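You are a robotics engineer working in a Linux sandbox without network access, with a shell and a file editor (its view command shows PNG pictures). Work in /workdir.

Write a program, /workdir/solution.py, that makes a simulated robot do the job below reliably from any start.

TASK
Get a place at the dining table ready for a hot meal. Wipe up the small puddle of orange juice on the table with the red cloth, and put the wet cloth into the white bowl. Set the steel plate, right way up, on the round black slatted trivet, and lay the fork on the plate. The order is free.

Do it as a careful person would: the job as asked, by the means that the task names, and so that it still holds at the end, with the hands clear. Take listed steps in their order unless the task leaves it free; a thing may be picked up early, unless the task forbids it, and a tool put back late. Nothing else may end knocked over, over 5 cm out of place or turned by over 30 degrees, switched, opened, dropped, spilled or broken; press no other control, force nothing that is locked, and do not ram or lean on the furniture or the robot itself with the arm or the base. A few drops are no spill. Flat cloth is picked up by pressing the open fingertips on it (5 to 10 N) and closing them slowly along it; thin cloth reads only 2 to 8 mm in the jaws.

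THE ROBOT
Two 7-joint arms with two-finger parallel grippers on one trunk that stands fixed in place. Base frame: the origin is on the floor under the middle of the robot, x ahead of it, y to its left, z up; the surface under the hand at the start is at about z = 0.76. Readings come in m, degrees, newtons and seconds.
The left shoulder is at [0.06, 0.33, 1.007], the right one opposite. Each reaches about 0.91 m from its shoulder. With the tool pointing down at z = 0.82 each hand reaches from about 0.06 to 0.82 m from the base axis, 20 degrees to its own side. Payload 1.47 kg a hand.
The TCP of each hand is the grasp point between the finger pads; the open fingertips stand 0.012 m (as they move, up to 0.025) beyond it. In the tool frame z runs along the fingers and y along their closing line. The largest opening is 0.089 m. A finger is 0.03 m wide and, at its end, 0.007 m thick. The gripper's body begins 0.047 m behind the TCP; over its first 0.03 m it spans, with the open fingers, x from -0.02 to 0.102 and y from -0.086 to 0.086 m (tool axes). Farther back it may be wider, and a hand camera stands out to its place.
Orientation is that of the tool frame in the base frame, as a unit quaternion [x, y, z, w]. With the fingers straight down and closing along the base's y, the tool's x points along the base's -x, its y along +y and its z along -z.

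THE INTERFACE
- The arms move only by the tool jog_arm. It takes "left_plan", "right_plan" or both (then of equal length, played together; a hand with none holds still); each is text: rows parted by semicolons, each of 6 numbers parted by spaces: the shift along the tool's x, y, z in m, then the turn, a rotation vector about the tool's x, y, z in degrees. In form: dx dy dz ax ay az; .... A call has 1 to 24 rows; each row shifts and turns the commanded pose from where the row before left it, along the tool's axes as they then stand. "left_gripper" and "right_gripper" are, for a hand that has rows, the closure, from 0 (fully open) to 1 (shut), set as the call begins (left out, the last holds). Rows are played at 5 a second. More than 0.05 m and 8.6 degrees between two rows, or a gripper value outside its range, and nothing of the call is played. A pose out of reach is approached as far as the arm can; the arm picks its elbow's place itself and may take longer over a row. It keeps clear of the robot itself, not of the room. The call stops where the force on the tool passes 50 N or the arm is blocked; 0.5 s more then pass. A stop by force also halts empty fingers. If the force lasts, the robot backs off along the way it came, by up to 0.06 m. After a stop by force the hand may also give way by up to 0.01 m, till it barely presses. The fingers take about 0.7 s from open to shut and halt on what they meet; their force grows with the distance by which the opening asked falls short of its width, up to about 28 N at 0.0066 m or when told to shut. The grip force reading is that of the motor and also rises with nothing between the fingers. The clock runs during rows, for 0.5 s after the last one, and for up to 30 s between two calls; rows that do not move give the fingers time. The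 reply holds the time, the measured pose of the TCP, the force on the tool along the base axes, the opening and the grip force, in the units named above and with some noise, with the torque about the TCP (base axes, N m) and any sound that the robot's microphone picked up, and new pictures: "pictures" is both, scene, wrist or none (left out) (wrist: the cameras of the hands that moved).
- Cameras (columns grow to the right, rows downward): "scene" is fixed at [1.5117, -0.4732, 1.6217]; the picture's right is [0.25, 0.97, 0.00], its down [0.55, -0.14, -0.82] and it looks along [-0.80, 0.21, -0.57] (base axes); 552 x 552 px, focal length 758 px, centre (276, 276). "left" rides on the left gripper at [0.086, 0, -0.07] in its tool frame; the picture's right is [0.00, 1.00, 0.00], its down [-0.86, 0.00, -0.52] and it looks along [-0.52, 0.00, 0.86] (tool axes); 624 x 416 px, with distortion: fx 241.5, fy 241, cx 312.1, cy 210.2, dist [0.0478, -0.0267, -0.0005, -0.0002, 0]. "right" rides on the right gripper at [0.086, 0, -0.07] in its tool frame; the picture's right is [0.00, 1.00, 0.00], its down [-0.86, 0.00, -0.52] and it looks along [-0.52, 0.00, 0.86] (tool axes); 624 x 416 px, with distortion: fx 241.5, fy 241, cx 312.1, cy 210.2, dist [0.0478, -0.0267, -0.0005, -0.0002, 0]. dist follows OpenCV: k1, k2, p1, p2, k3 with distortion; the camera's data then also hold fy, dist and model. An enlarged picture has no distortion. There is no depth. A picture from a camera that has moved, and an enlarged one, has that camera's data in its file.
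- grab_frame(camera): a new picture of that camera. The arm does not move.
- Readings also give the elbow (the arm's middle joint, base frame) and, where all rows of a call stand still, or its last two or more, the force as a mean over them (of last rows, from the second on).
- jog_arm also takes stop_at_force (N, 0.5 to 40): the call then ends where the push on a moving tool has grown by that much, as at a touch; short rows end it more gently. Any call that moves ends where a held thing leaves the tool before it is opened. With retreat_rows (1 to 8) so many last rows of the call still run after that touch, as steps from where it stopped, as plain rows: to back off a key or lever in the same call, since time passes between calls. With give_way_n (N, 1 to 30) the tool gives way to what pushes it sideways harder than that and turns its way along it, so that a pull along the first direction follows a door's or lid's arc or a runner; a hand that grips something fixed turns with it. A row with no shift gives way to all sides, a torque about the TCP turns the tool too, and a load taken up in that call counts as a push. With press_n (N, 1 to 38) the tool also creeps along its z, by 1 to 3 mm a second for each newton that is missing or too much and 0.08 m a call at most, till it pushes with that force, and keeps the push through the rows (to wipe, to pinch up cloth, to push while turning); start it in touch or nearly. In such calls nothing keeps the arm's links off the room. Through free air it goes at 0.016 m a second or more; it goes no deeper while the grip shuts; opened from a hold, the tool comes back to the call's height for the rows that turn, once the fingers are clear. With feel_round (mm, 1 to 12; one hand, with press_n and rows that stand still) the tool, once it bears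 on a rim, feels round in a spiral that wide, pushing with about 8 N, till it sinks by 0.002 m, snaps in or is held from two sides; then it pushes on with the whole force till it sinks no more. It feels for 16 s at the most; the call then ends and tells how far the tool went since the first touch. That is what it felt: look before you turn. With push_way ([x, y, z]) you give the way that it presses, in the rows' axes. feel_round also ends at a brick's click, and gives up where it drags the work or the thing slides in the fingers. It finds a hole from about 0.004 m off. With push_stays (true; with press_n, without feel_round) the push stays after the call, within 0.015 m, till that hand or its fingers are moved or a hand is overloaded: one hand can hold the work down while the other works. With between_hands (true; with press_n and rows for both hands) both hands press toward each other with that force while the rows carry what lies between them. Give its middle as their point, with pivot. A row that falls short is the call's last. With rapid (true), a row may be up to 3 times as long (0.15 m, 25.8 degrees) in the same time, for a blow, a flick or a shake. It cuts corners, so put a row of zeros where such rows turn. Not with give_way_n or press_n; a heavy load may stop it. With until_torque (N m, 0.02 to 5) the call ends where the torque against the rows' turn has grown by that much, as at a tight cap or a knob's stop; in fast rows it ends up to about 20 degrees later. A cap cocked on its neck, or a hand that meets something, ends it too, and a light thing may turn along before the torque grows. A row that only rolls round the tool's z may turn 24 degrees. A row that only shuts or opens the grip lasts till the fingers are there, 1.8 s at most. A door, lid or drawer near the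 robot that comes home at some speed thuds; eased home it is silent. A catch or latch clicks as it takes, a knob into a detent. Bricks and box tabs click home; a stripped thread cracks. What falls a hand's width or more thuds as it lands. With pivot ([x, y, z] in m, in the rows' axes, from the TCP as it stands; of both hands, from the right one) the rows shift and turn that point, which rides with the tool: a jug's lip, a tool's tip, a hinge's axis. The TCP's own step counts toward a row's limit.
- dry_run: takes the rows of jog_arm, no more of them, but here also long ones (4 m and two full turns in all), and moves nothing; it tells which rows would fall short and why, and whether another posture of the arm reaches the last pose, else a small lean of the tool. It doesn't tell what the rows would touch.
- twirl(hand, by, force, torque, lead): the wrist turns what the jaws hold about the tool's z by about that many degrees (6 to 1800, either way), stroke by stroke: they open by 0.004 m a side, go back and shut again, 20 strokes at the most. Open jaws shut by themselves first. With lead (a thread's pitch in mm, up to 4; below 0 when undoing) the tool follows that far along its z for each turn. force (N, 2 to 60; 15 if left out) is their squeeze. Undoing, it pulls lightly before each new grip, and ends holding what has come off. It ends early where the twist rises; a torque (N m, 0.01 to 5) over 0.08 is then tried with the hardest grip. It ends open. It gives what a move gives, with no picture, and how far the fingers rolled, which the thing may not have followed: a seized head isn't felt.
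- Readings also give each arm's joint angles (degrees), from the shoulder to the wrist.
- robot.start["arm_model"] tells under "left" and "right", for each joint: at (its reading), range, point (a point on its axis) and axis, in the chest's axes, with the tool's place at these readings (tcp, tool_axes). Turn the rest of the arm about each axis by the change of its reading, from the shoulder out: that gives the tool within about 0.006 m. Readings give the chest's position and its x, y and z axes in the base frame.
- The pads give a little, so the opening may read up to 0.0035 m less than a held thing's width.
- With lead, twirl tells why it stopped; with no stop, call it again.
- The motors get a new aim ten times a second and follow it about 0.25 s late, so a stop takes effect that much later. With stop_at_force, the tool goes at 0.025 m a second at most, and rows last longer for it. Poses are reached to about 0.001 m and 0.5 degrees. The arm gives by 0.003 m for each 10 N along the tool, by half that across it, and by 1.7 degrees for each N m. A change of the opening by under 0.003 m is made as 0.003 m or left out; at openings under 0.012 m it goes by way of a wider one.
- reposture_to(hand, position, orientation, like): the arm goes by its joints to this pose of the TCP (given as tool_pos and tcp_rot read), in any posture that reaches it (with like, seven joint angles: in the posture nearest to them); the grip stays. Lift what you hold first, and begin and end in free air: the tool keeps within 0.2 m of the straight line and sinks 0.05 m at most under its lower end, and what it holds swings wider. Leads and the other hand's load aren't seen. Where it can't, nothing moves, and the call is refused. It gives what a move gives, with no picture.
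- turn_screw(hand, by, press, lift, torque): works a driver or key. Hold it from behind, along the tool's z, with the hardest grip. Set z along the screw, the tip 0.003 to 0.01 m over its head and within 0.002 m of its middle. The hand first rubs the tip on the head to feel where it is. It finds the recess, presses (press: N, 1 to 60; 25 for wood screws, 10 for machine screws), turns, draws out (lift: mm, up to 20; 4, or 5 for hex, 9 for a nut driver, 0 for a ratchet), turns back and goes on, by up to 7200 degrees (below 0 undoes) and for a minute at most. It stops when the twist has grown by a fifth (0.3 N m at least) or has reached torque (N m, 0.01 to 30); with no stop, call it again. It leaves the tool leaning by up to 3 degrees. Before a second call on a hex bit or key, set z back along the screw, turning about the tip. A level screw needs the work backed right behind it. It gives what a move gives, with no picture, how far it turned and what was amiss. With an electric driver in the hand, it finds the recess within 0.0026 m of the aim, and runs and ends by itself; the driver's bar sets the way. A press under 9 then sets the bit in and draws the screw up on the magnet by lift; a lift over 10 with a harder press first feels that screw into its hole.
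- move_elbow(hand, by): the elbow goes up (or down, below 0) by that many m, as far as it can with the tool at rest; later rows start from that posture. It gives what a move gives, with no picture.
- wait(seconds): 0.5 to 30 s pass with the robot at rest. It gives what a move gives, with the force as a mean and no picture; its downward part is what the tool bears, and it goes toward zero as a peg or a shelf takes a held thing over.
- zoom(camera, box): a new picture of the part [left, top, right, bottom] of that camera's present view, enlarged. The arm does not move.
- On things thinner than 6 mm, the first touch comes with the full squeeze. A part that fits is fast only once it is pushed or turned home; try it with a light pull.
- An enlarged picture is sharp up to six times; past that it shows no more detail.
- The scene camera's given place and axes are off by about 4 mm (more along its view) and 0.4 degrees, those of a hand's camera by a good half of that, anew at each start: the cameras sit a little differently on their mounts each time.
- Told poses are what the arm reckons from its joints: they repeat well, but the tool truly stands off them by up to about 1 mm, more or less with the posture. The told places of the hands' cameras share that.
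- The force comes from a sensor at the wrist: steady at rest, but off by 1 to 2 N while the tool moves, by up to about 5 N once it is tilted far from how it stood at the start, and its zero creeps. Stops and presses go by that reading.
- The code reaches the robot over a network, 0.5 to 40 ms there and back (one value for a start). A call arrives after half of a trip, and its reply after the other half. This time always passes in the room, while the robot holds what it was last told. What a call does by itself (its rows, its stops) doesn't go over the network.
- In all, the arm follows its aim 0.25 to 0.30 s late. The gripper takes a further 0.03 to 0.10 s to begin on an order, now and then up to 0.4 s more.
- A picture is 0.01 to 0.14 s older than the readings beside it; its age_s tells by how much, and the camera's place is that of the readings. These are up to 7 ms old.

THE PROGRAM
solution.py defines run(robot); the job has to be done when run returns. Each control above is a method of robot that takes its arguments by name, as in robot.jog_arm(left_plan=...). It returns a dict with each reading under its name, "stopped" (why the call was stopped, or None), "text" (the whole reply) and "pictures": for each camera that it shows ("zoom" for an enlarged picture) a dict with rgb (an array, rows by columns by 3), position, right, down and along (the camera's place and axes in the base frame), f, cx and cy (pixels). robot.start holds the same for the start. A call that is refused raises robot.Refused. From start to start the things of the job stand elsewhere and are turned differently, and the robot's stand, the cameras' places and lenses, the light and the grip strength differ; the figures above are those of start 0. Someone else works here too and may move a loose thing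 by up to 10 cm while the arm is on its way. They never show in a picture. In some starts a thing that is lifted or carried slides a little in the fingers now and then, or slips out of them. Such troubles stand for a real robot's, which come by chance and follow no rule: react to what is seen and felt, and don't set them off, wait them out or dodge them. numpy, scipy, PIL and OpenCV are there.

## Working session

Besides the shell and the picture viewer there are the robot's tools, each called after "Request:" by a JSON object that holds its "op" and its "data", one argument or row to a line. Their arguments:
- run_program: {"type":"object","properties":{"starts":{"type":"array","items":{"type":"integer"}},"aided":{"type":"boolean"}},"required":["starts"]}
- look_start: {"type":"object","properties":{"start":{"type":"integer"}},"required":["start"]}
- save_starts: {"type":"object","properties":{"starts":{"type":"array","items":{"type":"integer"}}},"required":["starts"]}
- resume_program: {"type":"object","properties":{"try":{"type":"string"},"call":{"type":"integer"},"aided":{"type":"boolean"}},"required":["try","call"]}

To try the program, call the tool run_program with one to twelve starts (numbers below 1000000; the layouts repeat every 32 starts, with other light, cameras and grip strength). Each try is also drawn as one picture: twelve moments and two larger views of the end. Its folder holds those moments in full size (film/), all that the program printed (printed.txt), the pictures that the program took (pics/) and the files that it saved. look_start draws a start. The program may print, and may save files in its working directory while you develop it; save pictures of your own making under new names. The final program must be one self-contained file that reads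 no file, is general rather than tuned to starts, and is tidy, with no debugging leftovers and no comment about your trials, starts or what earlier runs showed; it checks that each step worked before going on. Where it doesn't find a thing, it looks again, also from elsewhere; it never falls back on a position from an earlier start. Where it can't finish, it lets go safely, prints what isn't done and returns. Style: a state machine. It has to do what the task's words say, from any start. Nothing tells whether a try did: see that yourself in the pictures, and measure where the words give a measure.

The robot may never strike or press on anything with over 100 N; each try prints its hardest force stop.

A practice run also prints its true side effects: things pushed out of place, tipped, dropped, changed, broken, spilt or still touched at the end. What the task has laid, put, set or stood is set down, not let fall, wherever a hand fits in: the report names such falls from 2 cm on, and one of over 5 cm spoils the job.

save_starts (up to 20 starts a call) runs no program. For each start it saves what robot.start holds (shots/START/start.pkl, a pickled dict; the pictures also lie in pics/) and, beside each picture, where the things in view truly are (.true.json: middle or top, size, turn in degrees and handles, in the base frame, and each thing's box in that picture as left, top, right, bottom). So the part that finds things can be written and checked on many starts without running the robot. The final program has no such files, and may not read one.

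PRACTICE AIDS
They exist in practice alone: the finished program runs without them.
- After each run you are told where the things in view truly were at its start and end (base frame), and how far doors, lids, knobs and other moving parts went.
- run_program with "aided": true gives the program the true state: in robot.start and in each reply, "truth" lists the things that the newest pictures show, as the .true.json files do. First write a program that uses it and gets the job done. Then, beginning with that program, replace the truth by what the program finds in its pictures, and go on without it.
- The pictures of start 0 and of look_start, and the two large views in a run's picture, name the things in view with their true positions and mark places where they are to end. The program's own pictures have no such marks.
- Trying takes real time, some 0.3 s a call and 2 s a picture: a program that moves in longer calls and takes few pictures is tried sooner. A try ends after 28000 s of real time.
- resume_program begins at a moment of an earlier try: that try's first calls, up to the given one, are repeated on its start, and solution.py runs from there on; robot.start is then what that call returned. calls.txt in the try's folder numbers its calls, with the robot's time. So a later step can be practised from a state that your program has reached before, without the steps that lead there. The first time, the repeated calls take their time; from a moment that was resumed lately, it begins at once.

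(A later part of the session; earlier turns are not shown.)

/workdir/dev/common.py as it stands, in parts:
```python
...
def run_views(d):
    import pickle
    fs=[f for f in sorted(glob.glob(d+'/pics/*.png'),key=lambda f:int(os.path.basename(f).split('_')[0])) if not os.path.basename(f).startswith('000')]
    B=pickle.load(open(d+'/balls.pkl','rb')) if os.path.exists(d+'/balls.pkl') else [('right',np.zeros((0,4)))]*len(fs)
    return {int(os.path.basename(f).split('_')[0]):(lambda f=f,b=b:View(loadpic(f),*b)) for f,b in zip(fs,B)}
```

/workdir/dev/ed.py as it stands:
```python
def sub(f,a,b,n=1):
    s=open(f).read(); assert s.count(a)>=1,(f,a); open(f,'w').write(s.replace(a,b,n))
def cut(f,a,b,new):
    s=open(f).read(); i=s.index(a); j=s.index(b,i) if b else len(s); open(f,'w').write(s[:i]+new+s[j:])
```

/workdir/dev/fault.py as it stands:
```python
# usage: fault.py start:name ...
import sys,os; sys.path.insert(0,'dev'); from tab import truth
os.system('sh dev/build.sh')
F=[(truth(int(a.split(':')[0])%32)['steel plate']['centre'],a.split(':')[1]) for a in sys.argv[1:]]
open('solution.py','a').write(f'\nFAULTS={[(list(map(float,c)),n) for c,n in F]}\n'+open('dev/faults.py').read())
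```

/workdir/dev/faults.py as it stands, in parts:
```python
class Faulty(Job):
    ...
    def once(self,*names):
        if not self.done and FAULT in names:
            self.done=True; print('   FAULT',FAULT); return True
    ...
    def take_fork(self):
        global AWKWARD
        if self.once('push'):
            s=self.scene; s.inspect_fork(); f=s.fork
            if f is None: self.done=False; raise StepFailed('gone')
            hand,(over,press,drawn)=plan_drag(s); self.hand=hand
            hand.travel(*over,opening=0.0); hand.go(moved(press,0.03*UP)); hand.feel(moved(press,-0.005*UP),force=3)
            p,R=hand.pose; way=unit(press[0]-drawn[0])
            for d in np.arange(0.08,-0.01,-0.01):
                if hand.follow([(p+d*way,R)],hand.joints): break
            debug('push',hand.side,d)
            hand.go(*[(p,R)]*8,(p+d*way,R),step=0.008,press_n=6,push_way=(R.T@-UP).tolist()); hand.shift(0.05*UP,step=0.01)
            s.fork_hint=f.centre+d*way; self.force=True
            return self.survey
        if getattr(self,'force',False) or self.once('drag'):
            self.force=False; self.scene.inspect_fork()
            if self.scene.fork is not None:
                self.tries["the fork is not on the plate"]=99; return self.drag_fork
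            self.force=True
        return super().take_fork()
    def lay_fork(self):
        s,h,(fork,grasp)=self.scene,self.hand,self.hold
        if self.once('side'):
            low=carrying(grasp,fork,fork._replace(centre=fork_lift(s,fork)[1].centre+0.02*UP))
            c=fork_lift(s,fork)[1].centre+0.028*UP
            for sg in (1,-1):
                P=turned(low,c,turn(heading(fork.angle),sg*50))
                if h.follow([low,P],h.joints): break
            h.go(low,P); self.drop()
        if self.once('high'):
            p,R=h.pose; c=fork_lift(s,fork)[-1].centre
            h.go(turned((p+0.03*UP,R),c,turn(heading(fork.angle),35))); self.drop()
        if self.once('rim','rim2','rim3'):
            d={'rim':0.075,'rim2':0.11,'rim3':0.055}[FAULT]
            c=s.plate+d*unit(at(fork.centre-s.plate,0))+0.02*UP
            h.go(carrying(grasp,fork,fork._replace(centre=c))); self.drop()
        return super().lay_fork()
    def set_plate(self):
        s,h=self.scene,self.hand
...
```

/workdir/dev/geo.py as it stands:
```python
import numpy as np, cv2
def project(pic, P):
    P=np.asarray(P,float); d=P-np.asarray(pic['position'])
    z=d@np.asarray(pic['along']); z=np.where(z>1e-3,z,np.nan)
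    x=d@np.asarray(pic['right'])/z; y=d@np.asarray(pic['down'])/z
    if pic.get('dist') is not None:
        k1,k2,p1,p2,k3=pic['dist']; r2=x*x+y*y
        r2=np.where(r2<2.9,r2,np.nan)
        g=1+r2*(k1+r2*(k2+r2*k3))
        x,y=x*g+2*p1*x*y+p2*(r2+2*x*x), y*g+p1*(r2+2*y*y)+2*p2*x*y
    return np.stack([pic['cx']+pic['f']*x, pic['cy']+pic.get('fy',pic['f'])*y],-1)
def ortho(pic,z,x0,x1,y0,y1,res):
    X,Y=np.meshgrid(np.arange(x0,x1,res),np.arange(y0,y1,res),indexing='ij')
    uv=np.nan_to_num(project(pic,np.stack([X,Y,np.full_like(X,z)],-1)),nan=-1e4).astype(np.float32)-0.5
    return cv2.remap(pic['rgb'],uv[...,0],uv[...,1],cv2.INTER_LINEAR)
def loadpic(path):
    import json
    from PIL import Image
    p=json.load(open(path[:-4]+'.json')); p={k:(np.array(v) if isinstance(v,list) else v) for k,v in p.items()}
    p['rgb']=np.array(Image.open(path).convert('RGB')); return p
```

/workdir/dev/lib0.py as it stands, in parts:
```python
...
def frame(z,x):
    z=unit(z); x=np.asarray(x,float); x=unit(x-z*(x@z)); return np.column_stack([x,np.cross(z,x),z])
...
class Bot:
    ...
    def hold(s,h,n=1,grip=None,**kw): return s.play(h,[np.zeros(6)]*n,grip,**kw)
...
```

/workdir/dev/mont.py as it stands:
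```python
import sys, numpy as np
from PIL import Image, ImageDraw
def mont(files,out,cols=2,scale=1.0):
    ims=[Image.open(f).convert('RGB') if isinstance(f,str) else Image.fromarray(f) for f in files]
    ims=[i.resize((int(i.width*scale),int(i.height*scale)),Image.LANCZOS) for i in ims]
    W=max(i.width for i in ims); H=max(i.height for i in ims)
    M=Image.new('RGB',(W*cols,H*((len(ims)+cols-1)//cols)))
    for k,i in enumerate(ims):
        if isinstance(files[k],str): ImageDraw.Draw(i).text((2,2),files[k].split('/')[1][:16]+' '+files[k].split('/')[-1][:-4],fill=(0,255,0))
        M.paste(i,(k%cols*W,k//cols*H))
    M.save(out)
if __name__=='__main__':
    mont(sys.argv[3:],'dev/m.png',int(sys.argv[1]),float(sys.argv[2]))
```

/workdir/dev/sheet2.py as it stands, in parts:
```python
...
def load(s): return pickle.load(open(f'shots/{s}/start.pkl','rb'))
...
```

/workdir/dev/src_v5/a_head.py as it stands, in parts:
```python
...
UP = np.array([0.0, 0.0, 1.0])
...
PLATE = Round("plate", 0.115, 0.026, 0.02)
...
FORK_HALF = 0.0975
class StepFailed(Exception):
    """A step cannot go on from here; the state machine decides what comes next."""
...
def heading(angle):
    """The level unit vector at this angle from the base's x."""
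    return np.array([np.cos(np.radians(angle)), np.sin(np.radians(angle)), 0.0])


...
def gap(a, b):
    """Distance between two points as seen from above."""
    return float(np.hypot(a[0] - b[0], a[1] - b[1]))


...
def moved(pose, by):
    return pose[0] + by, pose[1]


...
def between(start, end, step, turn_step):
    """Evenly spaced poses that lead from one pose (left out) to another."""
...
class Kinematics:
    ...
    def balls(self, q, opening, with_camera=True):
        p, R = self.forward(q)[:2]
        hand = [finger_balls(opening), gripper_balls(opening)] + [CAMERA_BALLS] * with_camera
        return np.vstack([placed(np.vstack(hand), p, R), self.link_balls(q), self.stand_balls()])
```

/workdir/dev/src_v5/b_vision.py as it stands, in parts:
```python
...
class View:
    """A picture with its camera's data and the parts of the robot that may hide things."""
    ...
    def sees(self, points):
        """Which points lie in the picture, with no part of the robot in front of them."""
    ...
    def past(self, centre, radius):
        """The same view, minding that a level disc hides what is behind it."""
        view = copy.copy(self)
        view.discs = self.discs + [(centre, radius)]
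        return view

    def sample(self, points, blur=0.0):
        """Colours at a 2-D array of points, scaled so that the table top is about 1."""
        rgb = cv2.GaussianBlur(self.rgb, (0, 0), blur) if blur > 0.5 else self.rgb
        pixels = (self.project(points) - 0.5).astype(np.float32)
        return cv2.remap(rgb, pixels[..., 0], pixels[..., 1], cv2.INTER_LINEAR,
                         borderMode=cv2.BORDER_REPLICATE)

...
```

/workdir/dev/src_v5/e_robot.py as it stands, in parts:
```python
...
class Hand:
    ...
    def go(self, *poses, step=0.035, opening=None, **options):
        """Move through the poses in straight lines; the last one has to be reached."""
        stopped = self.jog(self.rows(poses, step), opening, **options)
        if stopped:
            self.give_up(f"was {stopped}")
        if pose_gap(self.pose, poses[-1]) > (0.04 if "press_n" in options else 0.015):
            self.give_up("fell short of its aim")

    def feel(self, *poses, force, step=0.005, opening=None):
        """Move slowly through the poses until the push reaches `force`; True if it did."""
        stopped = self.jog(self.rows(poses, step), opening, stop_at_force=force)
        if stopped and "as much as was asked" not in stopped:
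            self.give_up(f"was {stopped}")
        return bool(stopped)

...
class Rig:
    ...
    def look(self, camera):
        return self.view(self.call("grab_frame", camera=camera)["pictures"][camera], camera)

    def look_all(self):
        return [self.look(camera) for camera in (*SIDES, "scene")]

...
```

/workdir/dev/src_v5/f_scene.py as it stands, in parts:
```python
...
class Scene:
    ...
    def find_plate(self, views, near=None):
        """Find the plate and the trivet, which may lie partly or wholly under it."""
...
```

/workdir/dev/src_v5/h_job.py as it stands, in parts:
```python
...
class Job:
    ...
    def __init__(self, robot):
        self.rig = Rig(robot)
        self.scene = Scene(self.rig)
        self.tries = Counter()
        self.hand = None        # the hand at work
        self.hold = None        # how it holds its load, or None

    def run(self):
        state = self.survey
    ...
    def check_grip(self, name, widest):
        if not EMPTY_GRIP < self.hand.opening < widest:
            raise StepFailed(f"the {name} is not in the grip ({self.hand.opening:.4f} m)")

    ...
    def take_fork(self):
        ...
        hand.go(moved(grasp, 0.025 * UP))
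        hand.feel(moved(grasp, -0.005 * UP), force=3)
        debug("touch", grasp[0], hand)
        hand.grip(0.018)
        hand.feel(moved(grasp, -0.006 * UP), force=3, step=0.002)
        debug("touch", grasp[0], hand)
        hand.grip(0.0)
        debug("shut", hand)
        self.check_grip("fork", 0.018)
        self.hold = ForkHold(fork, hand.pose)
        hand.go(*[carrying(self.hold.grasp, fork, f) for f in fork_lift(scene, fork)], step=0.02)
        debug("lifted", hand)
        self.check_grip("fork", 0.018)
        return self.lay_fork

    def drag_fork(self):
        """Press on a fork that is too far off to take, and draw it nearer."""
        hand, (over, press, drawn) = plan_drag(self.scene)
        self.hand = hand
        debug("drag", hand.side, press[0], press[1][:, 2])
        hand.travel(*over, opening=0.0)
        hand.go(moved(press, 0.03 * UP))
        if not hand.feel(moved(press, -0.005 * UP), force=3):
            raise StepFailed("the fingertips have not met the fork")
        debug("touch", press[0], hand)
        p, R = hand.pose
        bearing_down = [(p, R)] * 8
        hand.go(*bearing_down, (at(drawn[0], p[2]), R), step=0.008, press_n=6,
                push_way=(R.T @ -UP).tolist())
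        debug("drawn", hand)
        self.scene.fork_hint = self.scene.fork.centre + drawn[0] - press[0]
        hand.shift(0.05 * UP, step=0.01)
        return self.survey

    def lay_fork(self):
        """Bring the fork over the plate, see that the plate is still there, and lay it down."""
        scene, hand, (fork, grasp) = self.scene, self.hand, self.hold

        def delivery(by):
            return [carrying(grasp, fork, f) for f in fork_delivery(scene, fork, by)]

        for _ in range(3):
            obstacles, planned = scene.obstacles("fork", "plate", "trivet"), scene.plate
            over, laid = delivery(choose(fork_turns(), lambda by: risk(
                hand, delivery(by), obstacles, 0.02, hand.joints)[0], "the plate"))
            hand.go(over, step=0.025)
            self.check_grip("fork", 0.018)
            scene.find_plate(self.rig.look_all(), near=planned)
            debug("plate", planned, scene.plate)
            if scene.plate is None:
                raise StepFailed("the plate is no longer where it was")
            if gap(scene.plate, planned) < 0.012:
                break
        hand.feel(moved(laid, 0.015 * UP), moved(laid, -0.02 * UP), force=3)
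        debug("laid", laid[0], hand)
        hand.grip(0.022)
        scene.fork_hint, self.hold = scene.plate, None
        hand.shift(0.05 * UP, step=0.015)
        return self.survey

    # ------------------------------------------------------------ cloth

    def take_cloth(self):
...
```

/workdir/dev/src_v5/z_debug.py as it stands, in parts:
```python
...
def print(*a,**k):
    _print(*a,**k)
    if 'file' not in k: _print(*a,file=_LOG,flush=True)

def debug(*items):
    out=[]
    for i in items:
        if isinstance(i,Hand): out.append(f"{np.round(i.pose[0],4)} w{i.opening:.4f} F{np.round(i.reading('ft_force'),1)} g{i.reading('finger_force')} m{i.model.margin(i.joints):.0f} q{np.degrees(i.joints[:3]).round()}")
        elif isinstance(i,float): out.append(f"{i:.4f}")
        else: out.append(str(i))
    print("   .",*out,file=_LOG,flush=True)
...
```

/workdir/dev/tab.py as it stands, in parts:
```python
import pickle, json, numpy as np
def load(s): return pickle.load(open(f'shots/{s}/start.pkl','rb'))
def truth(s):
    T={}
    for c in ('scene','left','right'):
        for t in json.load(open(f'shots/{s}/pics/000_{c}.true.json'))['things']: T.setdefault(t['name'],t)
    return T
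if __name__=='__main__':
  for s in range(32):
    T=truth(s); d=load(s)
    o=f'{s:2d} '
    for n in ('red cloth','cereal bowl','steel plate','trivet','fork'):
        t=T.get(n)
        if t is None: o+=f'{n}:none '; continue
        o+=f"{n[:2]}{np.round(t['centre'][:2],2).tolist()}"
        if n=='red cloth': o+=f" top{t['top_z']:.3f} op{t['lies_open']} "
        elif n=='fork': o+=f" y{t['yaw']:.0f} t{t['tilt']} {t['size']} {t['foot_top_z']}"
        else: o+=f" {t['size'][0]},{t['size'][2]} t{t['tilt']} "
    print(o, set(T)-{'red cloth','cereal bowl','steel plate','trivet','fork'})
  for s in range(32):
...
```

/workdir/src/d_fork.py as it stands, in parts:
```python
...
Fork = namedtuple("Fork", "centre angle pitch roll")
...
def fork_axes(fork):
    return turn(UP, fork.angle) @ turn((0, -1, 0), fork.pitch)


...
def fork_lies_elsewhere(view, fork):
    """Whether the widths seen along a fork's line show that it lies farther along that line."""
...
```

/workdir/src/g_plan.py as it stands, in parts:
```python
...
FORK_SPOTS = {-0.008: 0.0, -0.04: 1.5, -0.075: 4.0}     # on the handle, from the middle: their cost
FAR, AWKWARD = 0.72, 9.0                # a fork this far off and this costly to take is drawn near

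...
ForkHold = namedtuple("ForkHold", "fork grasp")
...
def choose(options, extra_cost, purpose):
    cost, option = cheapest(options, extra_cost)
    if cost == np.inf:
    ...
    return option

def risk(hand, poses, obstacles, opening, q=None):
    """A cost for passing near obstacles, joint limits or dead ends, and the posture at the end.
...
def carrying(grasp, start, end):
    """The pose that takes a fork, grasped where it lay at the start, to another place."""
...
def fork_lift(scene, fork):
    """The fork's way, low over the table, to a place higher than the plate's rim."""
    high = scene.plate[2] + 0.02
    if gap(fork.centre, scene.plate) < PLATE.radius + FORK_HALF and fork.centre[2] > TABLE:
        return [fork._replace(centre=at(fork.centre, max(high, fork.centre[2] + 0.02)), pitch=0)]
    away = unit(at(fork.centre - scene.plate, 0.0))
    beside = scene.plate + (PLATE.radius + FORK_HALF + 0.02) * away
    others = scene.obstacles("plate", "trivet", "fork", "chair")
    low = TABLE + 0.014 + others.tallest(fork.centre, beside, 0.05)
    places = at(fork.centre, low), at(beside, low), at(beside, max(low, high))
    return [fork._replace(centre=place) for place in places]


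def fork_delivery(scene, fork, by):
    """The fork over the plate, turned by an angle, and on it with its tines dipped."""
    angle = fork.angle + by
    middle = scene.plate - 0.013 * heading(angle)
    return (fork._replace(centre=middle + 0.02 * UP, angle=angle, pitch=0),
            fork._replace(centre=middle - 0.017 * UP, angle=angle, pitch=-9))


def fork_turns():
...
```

```bash
cd /workdir && python3 - <<'E'
exec(open('dev/ed.py').read())
sub('src/d_fork.py','> 25e-6','> 12e-6')
g='src/g_plan.py'
sub(g,'''FAR, AWKWARD =''','''FORK_CLEARANCE = 0.03                   # of the carried fork, beside and over the plate's rim
FAR, AWKWARD =''')
sub(g,"high = scene.plate[2] + 0.02\n","high = scene.plate[2] + FORK_CLEARANCE\n")
sub(g,"(PLATE.radius + FORK_HALF + 0.02) * away","(PLATE.radius + FORK_HALF + FORK_CLEARANCE) * away")
sub(g,"centre=middle + 0.02 * UP","centre=middle + FORK_CLEARANCE * UP")
h='src/h_job.py'
sub(h,'''        self.hold = None        # how it holds its load, or None
''','''        self.hold = None        # how it holds its load, or None
        self.doubted = None     # where the fork was taken to lie when its grip looked wrong
''')
sub(h,'''        self.check_grip("fork", 0.018)
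        self.hold = ForkHold(fork, hand.pose)
''','''        self.check_fork_seat(fork)
        self.hold = ForkHold(fork, hand.pose)
''')
sub(h,'''    def drag_fork(self):''','''    def check_fork_seat(self, fork):
        """The jaws have to be at the planned spot, unless a fresh look has cleared that doubt."""
        self.check_grip("fork", 0.018)
        if self.doubted is None or gap(self.doubted, fork.centre) > 0.01:
            view = self.rig.look(self.hand.side).past(self.scene.plate, PLATE.radius + 0.005)
            if fork_lies_elsewhere(view, fork):
                self.doubted = fork.centre
                raise StepFailed("the fork is not gripped at the right spot")

    def drag_fork(self):''')
cut(h,'''    def lay_fork(self):''','''        hand.feel(moved(laid, 0.015''','''    def lay_fork(self):
        """Bring the fork over the plate in short legs, looking after each, and lay it down.

        If the plate moves, the fork may have tipped in the jaws: it goes back and higher.
        """
        scene, hand, (fork, grasp) = self.scene, self.hand, self.hold

        def delivery(by):
            return [carrying(grasp, fork, f) for f in fork_delivery(scene, fork, by)]

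        expected, higher = scene.plate, 0.0
        for _ in range(20):
            obstacles, start = scene.obstacles("fork", "plate", "trivet"), hand.pose
            over, laid = delivery(choose(fork_turns(), lambda by: risk(
                hand, delivery(by), obstacles, 0.02, hand.joints)[0], "the plate"))
            legs = between(start, moved(over, higher * UP), 0.05, 40)
            hand.go(legs[0], step=0.025)
            self.check_grip("fork", 0.018)
            scene.find_plate(self.rig.look_all(), near=expected)
            debug("plate", expected, scene.plate, len(legs))
            if scene.plate is None:
                raise StepFailed("the plate is no longer where it was")
            if gap(scene.plate, expected) > 0.012:
                expected, higher = scene.plate, min(higher + 0.025, 0.05)
                hand.go(start, moved(start, 0.025 * UP), step=0.025)
            elif len(legs) == 1:
                break
''')
E
sh dev/build.sh; python3 -c "import solution" ; cat dev/t5.py | head -30
```

```text
from common import *
import sys
from multiprocessing import Pool
class FakeRobot:
    Refused=KeyError
    def __init__(s,d): s.start=d
def scene_of(s,jit=0,seed=0):
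    d=load(s); T=truth(s); rig=Rig(FakeRobot(d)); sc=Scene(rig)
    V=list(start_views(d).values())
    sc.plate=at(T['steel plate']['centre'],TABLE+PLATE.height); sc.trivet=at(T['trivet']['centre'],TABLE+TRIVET.height); sc.bowl=at(T['cereal bowl']['centre'],TABLE+BOWL.height)
    sc.fork=Fork(at(T['fork']['centre'],TABLE),T['fork']['yaw'],0,0)
    g=Grid(*WORK_AREA,0.003); sc.cloth=max(filter(None,(find_cloth(v,g) for v in V)),key=lambda c:c[1]**2*c[0].area)[0]
    sc.spill=sc.puddle=find_puddle(V) or find_juice(V[0],Grid(*WORK_AREA,0.002),0.0005)[0]
    sc.map_table(V)
    return rig,sc
def setq(hand,p,R):
    q=hand.aloft(p,R)[1]; q=hand.follow([(p,R)],q)[-1]
    hand.rig.readings[hand.side+'_joint angles']=np.degrees(q)
def one(s):
    rig,sc=scene_of(s); o=f'{s:3d} '
    def tr(f):
        t0=time.time()
        try: r=f()
        except StepFailed as e: r='FAIL'
        return f'{r} {time.time()-t0:.1f}s | '
    def a():
        h=plan_plate(sc); return h.hand.side[0],h.azimuth-360,h.side,round(float(plate_carry_height(sc)),3)
    o+=tr(a); sc.plate=at(sc.trivet,0.803)
    def b():
        c,(h,hold)=plan_fork(sc); return h.side[0],hold,round(float(c),1)
```

```bash
cd /workdir && python3 dev/t5.py 2>&1 | cut -c1-110 | head -34; python3 - <<'E'
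exec(open('dev/ed.py').read())
f='dev/faults.py'
sub(f,'''        return super().lay_fork()
''','''        if self.once('droop','droop2','rear'):
            self.hold=ForkHold(fork._replace(pitch=fork.pitch+{'droop':32,'droop2':42,'rear':-28}[FAULT]),grasp)
            top=fork_lift(s,fork)[-1]
            P=carrying(grasp,self.hold.fork,top); h.go(P,step=0.01)
        r=super().lay_fork()
        return r
''')
sub(f,'''        return super().take_fork()
''','''        if FAULT in('off7','off3','off-3') and not self.done:
            global fit_fork
            real=fit_fork; d={'off7':-0.07,'off3':-0.035,'off-3':0.022}[FAULT]
            def fake(view,places,angle,plate,spread=(0.02,0.02,10),roll=0):
                f,sc=real(view,places,angle,plate,spread,roll)
                return f,sc
            global fork_grasp
            rg=fork_grasp; calls=[]
            import inspect
            def shifted(fork,hold):
                g=rg(fork,hold); fr=inspect.stack()[1]
                if fr.function=='take_fork' and 'seen' in fr.frame.f_locals:
                    self.done=True; print('   FAULT',FAULT)
                    fr.frame.f_locals['seen'].centre[:]+=d*heading(fork.angle); return rg(fork,hold)
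                return g
            fork_grasp=shifted
            try: return super().take_fork()
            finally: fork_grasp=rg
        return super().take_fork()
''')
E
python3 dev/fault.py 339:off7 320:off3 326:off-3 333:droop 193:droop2 196:rear 200:droop 202:droop2
```

```text
  0 ('r', -48, 1, 0.836) 0.9s | ('r', (-0.008, 0, 0, -1), 0.0) 0.1s | (0, 0.003, 10, -178, 0) 0.1s | 
  1 ('r', -84, 1, 0.836) 0.1s | ('l', (-0.008, 0, -7, -1), 0.4) 1.7s | (36, 0.042, 22, 160, 0) 0.3s | 
  2 ('r', -96, 1, 0.836) 0.3s | ('l', (-0.008, 24, 7, 1), 1.6) 2.6s | (36, 0.042, 22, 115, 0) 0.3s | 
  3 ('r', -84, 1, 0.836) 0.1s | ('l', (-0.008, 12, 0, 1), 0.2) 0.6s | (36, 0.041, 22, 160, 0) 0.3s | 
  4 ('r', -84, 1, 0.836) 0.1s | ('l', (-0.008, -12, 0, -1), 0.2) 1.4s | (36, 0.04, 22, 116, 0) 0.3s | 
  5 ('r', -60, -1, 0.836) 2.8s | ('r', (-0.008, 0, 0, -1), 0.0) 0.2s | (0, 0.002, 10, -177, 0) 0.1s | 
  6 ('r', -84, 1, 0.836) 0.1s | ('l', (-0.008, 0, -7, 1), 0.2) 1.3s | (28, 0.04, 22, -158, 0) 0.2s | 
  7 ('r', -84, 1, 0.841) 0.1s | ('l', (-0.008, 12, 0, 1), 0.2) 0.6s | (36, 0.041, 22, 119, 0) 0.4s | 
  8 ('r', -84, 1, 0.836) 0.1s | ('l', (-0.008, 0, 0, 1), 0.1) 0.1s | (36, 0.039, 22, 115, 0) 0.4s | 
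  9 ('r', -84, 1, 0.836) 0.1s | ('l', (-0.008, -24, 0, 1), 1.1) 1.5s | (36, 0.043, 22, 115, 0) 0.3s | 
 10 ('r', -72, -1, 0.841) 0.3s | ('l', (-0.008, -12, 0, -1), 0.2) 1.3s | (36, 0.041, 22, 119, 0) 0.3s | 
 11 ('r', -84, 1, 0.879) 0.1s | ('l', (-0.008, -12, 0, -1), 0.2) 1.2s | (36, 0.04, 22, 118, 0) 0.4s | 
 12 ('r', -84, 1, 0.836) 0.1s | ('l', (-0.008, -12, -7, 1), 0.7) 2.2s | (36, 0.039, 22, 115, 0) 0.4s | 
 13 ('r', -72, -1, 0.841) 0.3s | ('l', (-0.008, -12, 0, -1), 0.2) 1.8s | (36, 0.041, 22, 160, 0) 0.3s | 
 14 ('r', -84, 1, 0.879) 0.1s | ('l', (-0.008, 24, 0, -1), 1.0) 1.4s | (36, 0.04, 22, 162, 0) 0.3s | 
 15 ('r', -84, 1, 0.836) 0.1s | ('r', (-0.008, 0, 0, 1), 0.1) 0.2s | (36, 0.039, 22, 115, 0) 0.3s | 
 16 ('r', -24, -1, 0.836) 1.5s | ('r', (-0.008, 0, 0, -1), 0.0) 0.1s | (0, 0.001, 10, -178, 0) 0.1s | 
 17 ('r', -84, 1, 0.836) 0.1s | ('l', (-0.008, 24, -13, -1), 3.2) 3.4s | (36, 0.04, 22, 119, 0) 0.3s | 
 18 ('r', -48, 1, 0.879) 1.5s | ('r', (-0.008, 0, 0, 1), 0.0) 0.0s | (0, 0.001, 10, -177, 0) 0.1s | 
 19 ('r', -84, 1, 0.836) 0.1s | ('l', (-0.008, 12, 0, -1), 0.5) 1.3s | (36, 0.039, 22, 116, 0) 0.4s | 
 20 ('r', -84, 1, 0.879) 0.1s | ('r', (-0.008, 0, 0, 1), 0.0) 0.0s | (28, 0.04, 22, 160, 0) 0.3s | 
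 21 ('r', -36, 1, 0.836) 2.3s | ('r', (-0.008, 0, 0, 1), 0.0) 0.0s | (0, 0.001, 10, -178, 0) 0.1s | 
 22 ('r', -84, 1, 0.836) 0.1s | ('l', (-0.008, -12, 7, 1), 0.6) 0.9s | (36, 0.039, 22, 160, 0) 0.3s | 
 23 ('r', -84, 1, 0.836) 0.1s | ('r', (-0.008, 0, -7, -1), 0.1) 0.8s | (36, 0.039, 22, -158, 0) 0.2s | 
 24 ('r', -84, 1, 0.836) 0.1s | ('r', (-0.008, 0, 0, 1), 0.0) 0.0s | (36, 0.04, 22, 161, 0) 0.3s | 
 25 ('r', -84, 1, 0.836) 0.1s | ('l', (-0.008, 0, 0, 1), 0.1) 0.3s | (36, 0.043, 22, 161, 0) 0.3s | 
 26 ('r', -84, 1, 0.836) 0.1s | ('r', (-0.008, 0, 0, 1), 0.0) 0.0s | (36, 0.043, 22, 161, 0) 0.3s | 
 27 ('r', -72, -1, 0.836) 0.3s | ('l', (-0.008, -12, 0, 1), 0.5) 1.7s | (44, 0.015, 22, -159, 0) 0.2s | 
 28 ('r', -24, 1, 0.836) 0.7s | ('r', (-0.008, 0, 0, -1), 0.0) 0.1s | (0, 0.002, 10, -177, 0) 0.1s | 
 29 ('r', -84, 1, 0.836) 0.1s | ('l', (-0.008, 0, 7, 1), 0.6) 1.2s | (36, 0.04, 22, 115, 0) 0.3s | 
 30 ('r', -348, -1, 0.836) 1.8s | ('r', (-0.008, 0, 0, 1), 0.0) 0.0s | (0, 0.002, 10, -178, 0) 0.1s | 
 31 ('r', -84, 1, 0.836) 0.1s | ('r', (-0.008, 34, -7, -1), 1.7) 2.6s | (28, 0.04, 22, -157, 0) 0.3s | 
```

Request:
{"op": "run_program", "data": {
  "starts": [339,320,326,333,193,196,200,202],
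  "aided": true
}}

```text
start 339: the program ran to its end; ended at 182 s after 164 calls; force stops 0; side effects: none; picture: runs/040_start339/film.png
truly, at the start (base frame, m): red cloth middle [0.908, -0.151, 0.773], its own corners [[0.857, -0.02, 0.763], [0.831, -0.169, 0.766], [0.851, -0.243, 0.783], [0.966, -0.049, 0.781]], 51% lying open; cereal bowl middle [0.65, -0.29, 0.794], turned -90.0 degrees; steel plate middle [0.395, -0.141, 0.774], turned 162.0 degrees; trivet middle [0.37, 0.17, 0.769], turned -90.0 degrees; fork middle [0.706, 0.086, 0.771], turned 176.0 degrees; lid middle [0.749, 0.274, 0.771], turned -44.0 degrees
truly, at the end (base frame, m): red cloth middle [0.649, -0.299, 0.803], its own corners [[0.602, -0.255, 0.801], [0.587, -0.299, 0.812], [0.614, -0.291, 0.787], [0.642, -0.271, 0.775]], 18% lying open; cereal bowl middle [0.65, -0.29, 0.794], turned -90.0 degrees; steel plate middle [0.369, 0.173, 0.792], turned 178.0 degrees; trivet middle [0.37, 0.17, 0.769], turned -90.0 degrees; fork middle [0.369, 0.194, 0.801], turned -93.0 degrees
   0.0 s  survey
   7.7 s  take_plate
  25.3 s  set_plate
  38.5 s  survey
  45.0 s  take_fork
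   FAULT off7
          the left arm was stopped in row 3 (left hand): the arm was blocked (upper arm on something outside); the commanded pose is now the measured one
  58.6 s  let_go
  61.4 s  survey
  66.6 s  take_fork
  89.4 s  lay_fork
 104.2 s  survey
 111.5 s  take_cloth
 137.9 s  wipe
 157.4 s  stow_cloth
 167.9 s  survey
 178.1 s  finish
The place is ready.

start 320: the program ran to its end; ended at 149 s after 150 calls; force stops 0; side effects: none; picture: runs/040_start320/film.png
truly, at the start (base frame, m): red cloth middle [0.677, -0.536, 0.773], its own corners [[0.733, -0.408, 0.763], [0.609, -0.495, 0.766], [0.572, -0.561, 0.783], [0.79, -0.505, 0.781]], 51% lying open; cereal bowl middle [0.396, -0.452, 0.794], turned -135.0 degrees; steel plate middle [0.356, -0.151, 0.774], turned -43.0 degrees; trivet middle [0.523, 0.071, 0.769], turned -135.0 degrees; fork middle [0.618, -0.15, 0.771], turned -118.0 degrees
truly, at the end (base frame, m): red cloth middle [0.397, -0.44, 0.804], its own corners [[0.361, -0.422, 0.784], [0.343, -0.432, 0.806], [0.358, -0.428, 0.784], [0.406, -0.393, 0.801]], 18% lying open; cereal bowl middle [0.397, -0.451, 0.794], turned -135.0 degrees; steel plate middle [0.525, 0.073, 0.792], turned -104.0 degrees; trivet middle [0.523, 0.071, 0.769], turned -135.0 degrees; fork middle [0.515, 0.052, 0.804], turned -118.0 degrees
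   0.0 s  survey
   9.9 s  take_plate
  28.3 s  set_plate
  41.7 s  survey
  46.8 s  take_fork
   FAULT off3
  67.1 s  lay_fork
  82.1 s  survey
  88.6 s  take_cloth
 108.3 s  wipe
 124.9 s  stow_cloth
 134.5 s  survey
 144.5 s  finish
The place is ready.

start 326: the program ran to its end; ended at 154 s after 144 calls; force stops 0; side effects: none; picture: runs/040_start326/film.png
truly, at the start (base frame, m): red cloth middle [0.908, -0.201, 0.773], its own corners [[0.857, -0.07, 0.763], [0.831, -0.219, 0.766], [0.851, -0.293, 0.783], [0.966, -0.099, 0.781]], 51% lying open; cereal bowl middle [0.65, -0.34, 0.794], turned -90.0 degrees; steel plate middle [0.414, -0.243, 0.774], turned 172.0 degrees; trivet middle [0.37, 0.12, 0.769], turned -90.0 degrees; fork middle [0.619, 0.047, 0.771], turned -171.0 degrees
truly, at the end (base frame, m): red cloth middle [0.654, -0.341, 0.802], its own corners [[0.651, -0.299, 0.781], [0.595, -0.318, 0.815], [0.608, -0.361, 0.79], [0.647, -0.341, 0.775]], 18% lying open; cereal bowl middle [0.65, -0.34, 0.794], turned -90.0 degrees; steel plate middle [0.372, 0.122, 0.792], turned -138.0 degrees; trivet middle [0.37, 0.12, 0.769], turned -90.0 degrees; fork middle [0.392, 0.125, 0.801], turned -170.0 degrees
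   0.0 s  survey
   7.3 s  take_plate
  30.4 s  set_plate
  44.9 s  survey
  52.8 s  take_fork
   FAULT off-3
  71.4 s  lay_fork
  85.4 s  survey
  91.8 s  take_cloth
 111.8 s  wipe
 129.2 s  stow_cloth
 139.6 s  survey
 149.6 s  finish
The place is ready.

start 333: the program ran to its end; ended at 168 s after 156 calls; force stops 0; side effects: none; picture: runs/040_start333/film.png
truly, at the start (base frame, m): red cloth middle [0.908, -0.151, 0.773], its own corners [[0.857, -0.02, 0.763], [0.831, -0.169, 0.766], [0.851, -0.243, 0.783], [0.966, -0.049, 0.781]], 51% lying open; cereal bowl middle [0.65, -0.29, 0.794], turned -90.0 degrees; steel plate middle [0.423, -0.149, 0.774], turned -144.0 degrees; trivet middle [0.37, 0.17, 0.769], turned -90.0 degrees; fork middle [0.584, 0.103, 0.771], turned -164.0 degrees
truly, at the end (base frame, m): red cloth middle [0.647, -0.295, 0.802], its own corners [[0.621, -0.249, 0.787], [0.584, -0.293, 0.825], [0.635, -0.316, 0.811], [0.635, -0.274, 0.776]], 17% lying open; cereal bowl middle [0.65, -0.29, 0.794], turned -90.0 degrees; steel plate middle [0.343, 0.168, 0.792], turned -148.0 degrees; trivet middle [0.37, 0.17, 0.769], turned -90.0 degrees; fork middle [0.344, 0.188, 0.801], turned -89.0 degrees
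   0.0 s  survey
   7.4 s  take_plate
  28.5 s  set_plate
  42.3 s  survey
  50.6 s  take_fork
  74.7 s  lay_fork
   FAULT droop
  99.4 s  survey
 106.7 s  take_cloth
 125.8 s  wipe
 143.7 s  stow_cloth
 154.1 s  survey
 163.9 s  finish
The place is ready.

start 193: the program ran to its end; ended at 162 s after 155 calls; force stops 0; side effects: none; picture: runs/040_start193/film.png
truly, at the start (base frame, m): red cloth middle [0.908, -0.151, 0.773], its own corners [[0.857, -0.02, 0.763], [0.831, -0.169, 0.766], [0.851, -0.243, 0.783], [0.966, -0.049, 0.781]], 51% lying open; cereal bowl middle [0.65, -0.29, 0.794], turned -90.0 degrees; steel plate middle [0.405, -0.147, 0.774], turned 126.0 degrees; trivet middle [0.37, 0.17, 0.769], turned -90.0 degrees; fork middle [0.653, 0.099, 0.771], turned 170.0 degrees; lid middle [0.749, 0.274, 0.771], turned -44.0 degrees
truly, at the end (base frame, m): red cloth middle [0.649, -0.306, 0.808], its own corners [[0.609, -0.249, 0.798], [0.599, -0.292, 0.797], [0.58, -0.346, 0.841], [0.657, -0.279, 0.775]], 22% lying open; cereal bowl middle [0.65, -0.29, 0.794], turned -90.0 degrees; steel plate middle [0.357, 0.148, 0.792], turned 123.0 degrees; trivet middle [0.37, 0.17, 0.769], turned -90.0 degrees; fork middle [0.35, 0.167, 0.801], turned -66.0 degrees
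   0.0 s  survey
   8.4 s  take_plate
  25.5 s  set_plate
  38.1 s  survey
  44.4 s  take_fork
  62.2 s  lay_fork
   FAULT droop2
  87.9 s  survey
  95.2 s  take_cloth
 120.5 s  wipe
 138.2 s  stow_cloth
 147.9 s  survey
 157.6 s  finish
The place is ready.

start 196: the program ran to its end; ended at 192 s after 180 calls; force stops 0; side effects: none; picture: runs/040_start196/film.png
truly, at the start (base frame, m): red cloth middle [0.908, -0.151, 0.773], its own corners [[0.857, -0.02, 0.763], [0.831, -0.169, 0.766], [0.851, -0.243, 0.783], [0.966, -0.049, 0.781]], 51% lying open; cereal bowl middle [0.65, -0.29, 0.794], turned -90.0 degrees; steel plate middle [0.388, -0.158, 0.774], turned -5.0 degrees; trivet middle [0.37, 0.17, 0.769], turned -90.0 degrees; fork middle [0.594, 0.058, 0.771], turned 178.0 degrees; lid middle [0.749, 0.274, 0.771], turned -44.0 degrees
truly, at the end (base frame, m): red cloth middle [0.651, -0.3, 0.803], its own corners [[0.65, -0.247, 0.786], [0.587, -0.291, 0.816], [0.62, -0.38, 0.837], [0.654, -0.286, 0.775]], 21% lying open; cereal bowl middle [0.65, -0.29, 0.794], turned -90.0 degrees; steel plate middle [0.372, 0.162, 0.792], turned -5.0 degrees; fork middle [0.393, 0.161, 0.801], turned -178.0 degrees
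   0.0 s  survey
   8.3 s  take_plate
  25.7 s  set_plate
  39.7 s  survey
  44.1 s  take_fork
  68.5 s  lay_fork
   FAULT rear
          the right arm fell short of its aim
  71.1 s  let_go
  77.7 s  survey
  83.6 s  take_fork
 109.3 s  lay_fork
 123.5 s  survey
 130.1 s  take_cloth
 150.2 s  wipe
 167.6 s  stow_cloth
 177.8 s  survey
 187.4 s  finish
The place is ready.

start 200: the program ran to its end; ended at 168 s after 161 calls; force stops 0; side effects: none; picture: runs/040_start200/film.png
truly, at the start (base frame, m): red cloth middle [0.908, -0.151, 0.773], its own corners [[0.857, -0.02, 0.763], [0.831, -0.169, 0.766], [0.851, -0.243, 0.783], [0.966, -0.049, 0.781]], 51% lying open; cereal bowl middle [0.65, -0.29, 0.794], turned -90.0 degrees; steel plate middle [0.384, -0.139, 0.774], turned -9.0 degrees; trivet middle [0.37, 0.17, 0.769], turned -90.0 degrees; fork middle [0.67, 0.15, 0.771], turned -90.0 degrees
truly, at the end (base frame, m): red cloth middle [0.649, -0.301, 0.803], its own corners [[0.617, -0.245, 0.795], [0.59, -0.29, 0.809], [0.603, -0.286, 0.793], [0.643, -0.273, 0.774]], 17% lying open; cereal bowl middle [0.65, -0.29, 0.794], turned -90.0 degrees; steel plate middle [0.356, 0.146, 0.792], turned -12.0 degrees; trivet middle [0.37, 0.17, 0.769], turned -90.0 degrees; fork middle [0.354, 0.17, 0.801], turned -91.0 degrees
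   0.0 s  survey
   7.0 s  take_plate
  24.2 s  set_plate
  38.5 s  survey
  42.9 s  take_fork
  69.2 s  lay_fork
   FAULT droop
  96.2 s  survey
 101.5 s  take_cloth
 126.0 s  wipe
 143.6 s  stow_cloth
 153.7 s  survey
 164.1 s  finish
The place is ready.

start 202: the program ran to its end; ended at 174 s after 156 calls; force stops 0; side effects: none; picture: runs/040_start202/film.png
truly, at the start (base frame, m): red cloth middle [0.908, -0.101, 0.773], its own corners [[0.857, 0.03, 0.763], [0.831, -0.119, 0.766], [0.851, -0.193, 0.783], [0.966, 0.001, 0.781]], 51% lying open; cereal bowl middle [0.65, -0.24, 0.794], turned -90.0 degrees; steel plate middle [0.431, -0.149, 0.774], turned 36.0 degrees; trivet middle [0.37, 0.22, 0.769], turned -90.0 degrees; fork middle [0.57, 0.152, 0.771], turned -165.0 degrees
truly, at the end (base frame, m): red cloth middle [0.652, -0.255, 0.81], its own corners [[0.603, -0.208, 0.797], [0.597, -0.258, 0.794], [0.606, -0.266, 0.803], [0.65, -0.215, 0.777]], 19% lying open; cereal bowl middle [0.65, -0.24, 0.794], turned -90.0 degrees; steel plate middle [0.359, 0.228, 0.792], turned 31.0 degrees; trivet middle [0.37, 0.22, 0.769], turned -90.0 degrees; fork middle [0.353, 0.249, 0.801], turned -75.0 degrees
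   0.0 s  survey
   7.9 s  take_plate
  28.8 s  set_plate
  43.5 s  survey
  51.3 s  take_fork
  73.9 s  lay_fork
   FAULT droop2
  99.1 s  survey
 106.5 s  take_cloth
 131.7 s  wipe
 149.2 s  stow_cloth
 159.0 s  survey
 169.6 s  finish
The place is ready.
```

```bash
cd /workdir && for s in 320 326; do grep -A14 FAULT runs/040_start$s/log.txt | cut -c1-150; done; grep -h seat runs/040*/log.txt; grep -hE "FAULT|\. plate \[[^t]*$|rough plate" runs/040_start333/log.txt | cut -c1-100 | sed -n 6,40p
```

```text
   FAULT off3
   . touch [ 0.641 -0.112  0.784] [ 0.641 -0.113  0.785] w0.0348 F[-0.4 -0.1  1. ] g0.1 m60 q[20. 41.  1.]
   . touch [ 0.641 -0.112  0.784] [ 0.641 -0.113  0.785] w0.0180 F[-0.1  0.3  1. ] g0.0 m60 q[20. 41.  1.]
   . shut [ 0.641 -0.113  0.785] w0.0104 F[-0.3 -0.1  0.3] g28.4 m60 q[20. 41.  1.]
   . seat 286.7858 279.2289 263
   . lifted [ 0.651 -0.13   0.858] w0.0104 F[-0.4  0.  -0.6] g27.8 m57 q[18. 36.  1.]
  67.1 s  lay_fork
   . rough plate [0.524 0.066 0.786] 0.6456
   . rough trivet [ 0.189 -0.689  0.777] 0.1936
   . plate [0.524 0.072 0.803] [0.525 0.075 0.803] 5
   . rough plate [0.524 0.075 0.803] 0.6289
   . rough trivet [ 0.186 -0.686  0.777] 0.1956
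   . plate [0.524 0.072 0.803] [0.526 0.075 0.803] 5
   . rough plate [0.527 0.063 0.786] 0.6014
   . rough trivet [ 0.186 -0.686  0.777] 0.1965
   FAULT off-3
   . touch [0.604 0.043 0.787] [0.603 0.043 0.786] w0.0353 F[-0.2  0.3  0.5] g0.0 m56 q[33. 43. -5.]
   . touch [0.604 0.043 0.787] [0.604 0.043 0.786] w0.0183 F[0.4 0.2 0.4] g0.1 m56 q[33. 43. -5.]
   . shut [0.604 0.042 0.787] w0.0081 F[0.2 0.1 0.8] g28.4 m55 q[33. 44. -5.]
   . seat 174.5948 174.5948 232
   . lifted [0.607 0.042 0.859] w0.0081 F[-0.1  0.2 -0.9] g28.1 m51 q[33. 39. -5.]
  71.4 s  lay_fork
   . rough plate [0.379 0.118 0.803] 0.5253
   . rough trivet [ 0.696 -0.659  0.777] 0.2073
   . plate [0.37  0.121 0.803] [0.372 0.124 0.803] 5
   . rough plate [0.373 0.118 0.803] 0.5557
   . rough trivet [ 0.696 -0.656  0.777] 0.2065
   . plate [0.37  0.121 0.803] [0.371 0.124 0.803] 4
   . rough plate [0.37  0.118 0.803] 0.5590
   . rough trivet [ 0.696 -0.656  0.777] 0.2051
   . seat 199.6468 199.6468 235
   . seat 199.5526 199.5526 241
   . seat 285.3638 285.3638 251
   . seat 162.7699 162.7699 256
   . seat 220.6507 220.6507 173
   . seat 286.7858 279.2289 263
   . seat 174.5948 174.5948 232
   . seat 224.4430 224.4430 174
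   . seat 167.9091 167.9091 227
   . rough plate [0.366 0.18  0.786] 0.6025
   . plate [0.369 0.162 0.803] [0.371 0.163 0.803] 5
   . rough plate [0.369 0.183 0.786] 0.5311
   . plate [0.369 0.162 0.803] [0.367 0.161 0.803] 4
   . rough plate [0.339 0.198 0.786] 0.5215
   . plate [0.369 0.162 0.803] [0.345 0.175 0.803] 3
   . rough plate [0.345 0.184 0.803] 0.5237
   . plate [0.345 0.175 0.803] [0.342 0.184 0.803] 4
   . rough plate [0.345 0.184 0.803] 0.6214
   . plate [0.345 0.175 0.803] [0.341 0.185 0.803] 3
   . rough plate [0.345 0.184 0.803] 0.5795
   . plate [0.345 0.175 0.803] [0.343 0.183 0.803] 2
   . rough plate [0.345 0.184 0.803] 0.5934
   . plate [0.345 0.175 0.803] [0.344 0.183 0.803] 1
   . rough plate [0.345 0.163 0.803] 0.6597
   . rough plate [0.342 0.163 0.803] 0.6614
```

```bash
cd /workdir && ls runs/040_start320/pics | grep png | sed -n 24,36p | tr '\n' ' '; python3 dev/mont.py 2 1.2 $(ls runs/040_start320/pics/0[56]*_right.png | sed -n 2,3p)
```

```text
046_zoom.png 047_zoom.png 048_zoom.png 049_zoom.png 050_scene.png 053_right.png 054_zoom.png 059_right.png 066_right.png 070_right.png 071_left.png 072_scene.png 074_right.png 
```

View /workdir/dev/m.png

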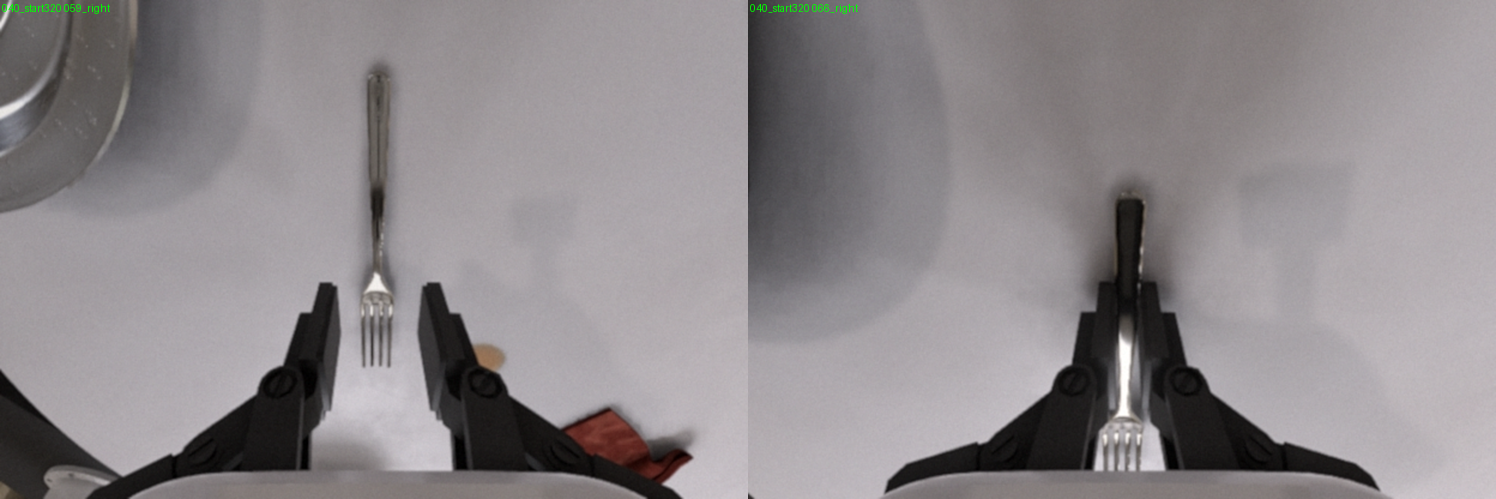

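```bash
cd /workdir && grep -E "hover|\. fork Fork" runs/040_start320/log.txt; cat > dev/t32.py <<'E'
from common import *
v=run_views('runs/040_start320')[66]()
import re
l=[x for x in open('runs/040_start320/log.txt') if 'hover' in x][0]
n=[float(x) for x in re.findall(r'-?\d+\.\d+',l)]
fork=Fork(np.array(n[:3])-0.035*heading(n[3]),n[3],0,0)
axes, cell = fork_axes(fork), 0.0005
rows, columns = np.arange(-0.2, 0.2, cell), np.arange(-0.02, 0.02, cell)
points = fork.centre + rows[:, None, None] * axes[:, 0] + columns[:, None] * axes[:, 1]
level = ndimage.gaussian_filter(np.log(view_:=v.sample(points).mean(axis=-1) + 0.1), (3, 1))
edges = np.abs(np.gradient(level, axis=1)) > 0.045
inside = (edges.cumsum(axis=1) > 0) & (edges[:, ::-1].cumsum(axis=1) > 0)[:, ::-1]
seen = v.sees(points[:, ::8]).all(axis=1)
print([(int(r*1000),int(w)) for r,w,s in list(zip(rows,inside.sum(1)/2,seen))[::8] if s])
E
python3 dev/t32.py
```

```text
   . fork Fork(centre=array([ 0.619, -0.15 ,  0.76 ]), angle=np.float64(242.38049527050967), pitch=np.float64(0.0), roll=0) right (-0.008, 0, 0, -1)
   . hover Fork(centre=array([ 0.621, -0.151,  0.76 ]), angle=np.float64(242.62303195119912), pitch=np.float64(0.0), roll=0) 0.6571
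[(-107, 0), (-103, 0), (-99, 0), (-95, 0), (-91, 0), (-87, 0), (-83, 0), (-79, 0), (-75, 0), (-71, 0), (-67, 0), (-63, 0), (-59, 0), (-55, 12), (-51, 12), (-47, 12), (-43, 12), (-39, 11), (-35, 12), (-31, 10), (-27, 12), (-23, 21), (-19, 27), (-15, 28), (-11, 29), (-7, 31), (-3, 37), (0, 30), (4, 31), (8, 32), (12, 32), (16, 26), (20, 27), (24, 15), (28, 23), (32, 34), (36, 34), (40, 36), (44, 37), (48, 31), (52, 39), (56, 32), (60, 33), (64, 34), (68, 36), (72, 37), (76, 38), (80, 40), (84, 40), (88, 35), (92, 33), (96, 32), (100, 34), (104, 34), (108, 34), (112, 33), (116, 33), (120, 34), (124, 34), (128, 34), (132, 34), (136, 34), (140, 34), (144, 0), (148, 0), (152, 0), (156, 0), (160, 0), (164, 0), (168, 0), (172, 0), (176, 0), (180, 0)]
```

```bash
cd /workdir && cat > dev/t32.py <<'E'
from common import *
import re,pickle,common
c=loadpic('runs/040_start320/pics/066_right.png')
B=[b for cam,b in pickle.load(open('runs/040_start320/balls.pkl','rb')) if cam=='right']
b=min(B,key=lambda b:abs(np.linalg.norm(b[0,:3]-c['position'])-0.128)+abs(b[0,2]-0.77)+gap(b[0],(0.641,-0.113)))
v=View(c,'right',b).past(np.array([0.524,0.072,0.803]),0.12)
l=[x for x in open('runs/040_start320/log.txt') if 'hover' in x][0]
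n=[float(x) for x in re.findall(r'-?\d+\.\d+',l)]
fork=Fork(np.array(n[:3])-0.035*heading(n[3]),n[3],0,0)
common.debug=print
print(fork_lies_elsewhere(v,fork))
axes, cell = fork_axes(fork), 0.0005
rows, columns = np.arange(-0.2, 0.2, cell), np.arange(-0.02, 0.02, cell)
points = fork.centre + rows[:, None, None] * axes[:, 0] + columns[:, None] * axes[:, 1]
level = ndimage.gaussian_filter(np.log(view_:=v.sample(points).mean(axis=-1) + 0.1), (3, 1))
edges = np.abs(np.gradient(level, axis=1)) > 0.045
inside = (edges.cumsum(axis=1) > 0) & (edges[:, ::-1].cumsum(axis=1) > 0)[:, ::-1]
seen = v.sees(points[:, ::8]).all(axis=1)
print([(int(r*1000),int(w)) for r,w,s in list(zip(rows,inside.sum(1)/2,seen))[::8] if s])
E
python3 dev/t32.py
```

```text
seat 286.1060734424144 271.91591618588586 262
True
[(-107, 0), (-103, 0), (-99, 0), (-95, 0), (-91, 0), (-87, 0), (-83, 0), (-79, 0), (-75, 0), (-71, 0), (-67, 0), (-63, 0), (-59, 0), (-55, 12), (-51, 12), (-47, 12), (-43, 12), (-39, 11), (-35, 12), (-31, 10), (-27, 12), (-23, 21), (140, 34), (144, 0), (148, 0), (152, 0), (156, 0), (160, 0), (164, 0), (168, 0), (172, 0), (176, 0), (180, 0)]
```

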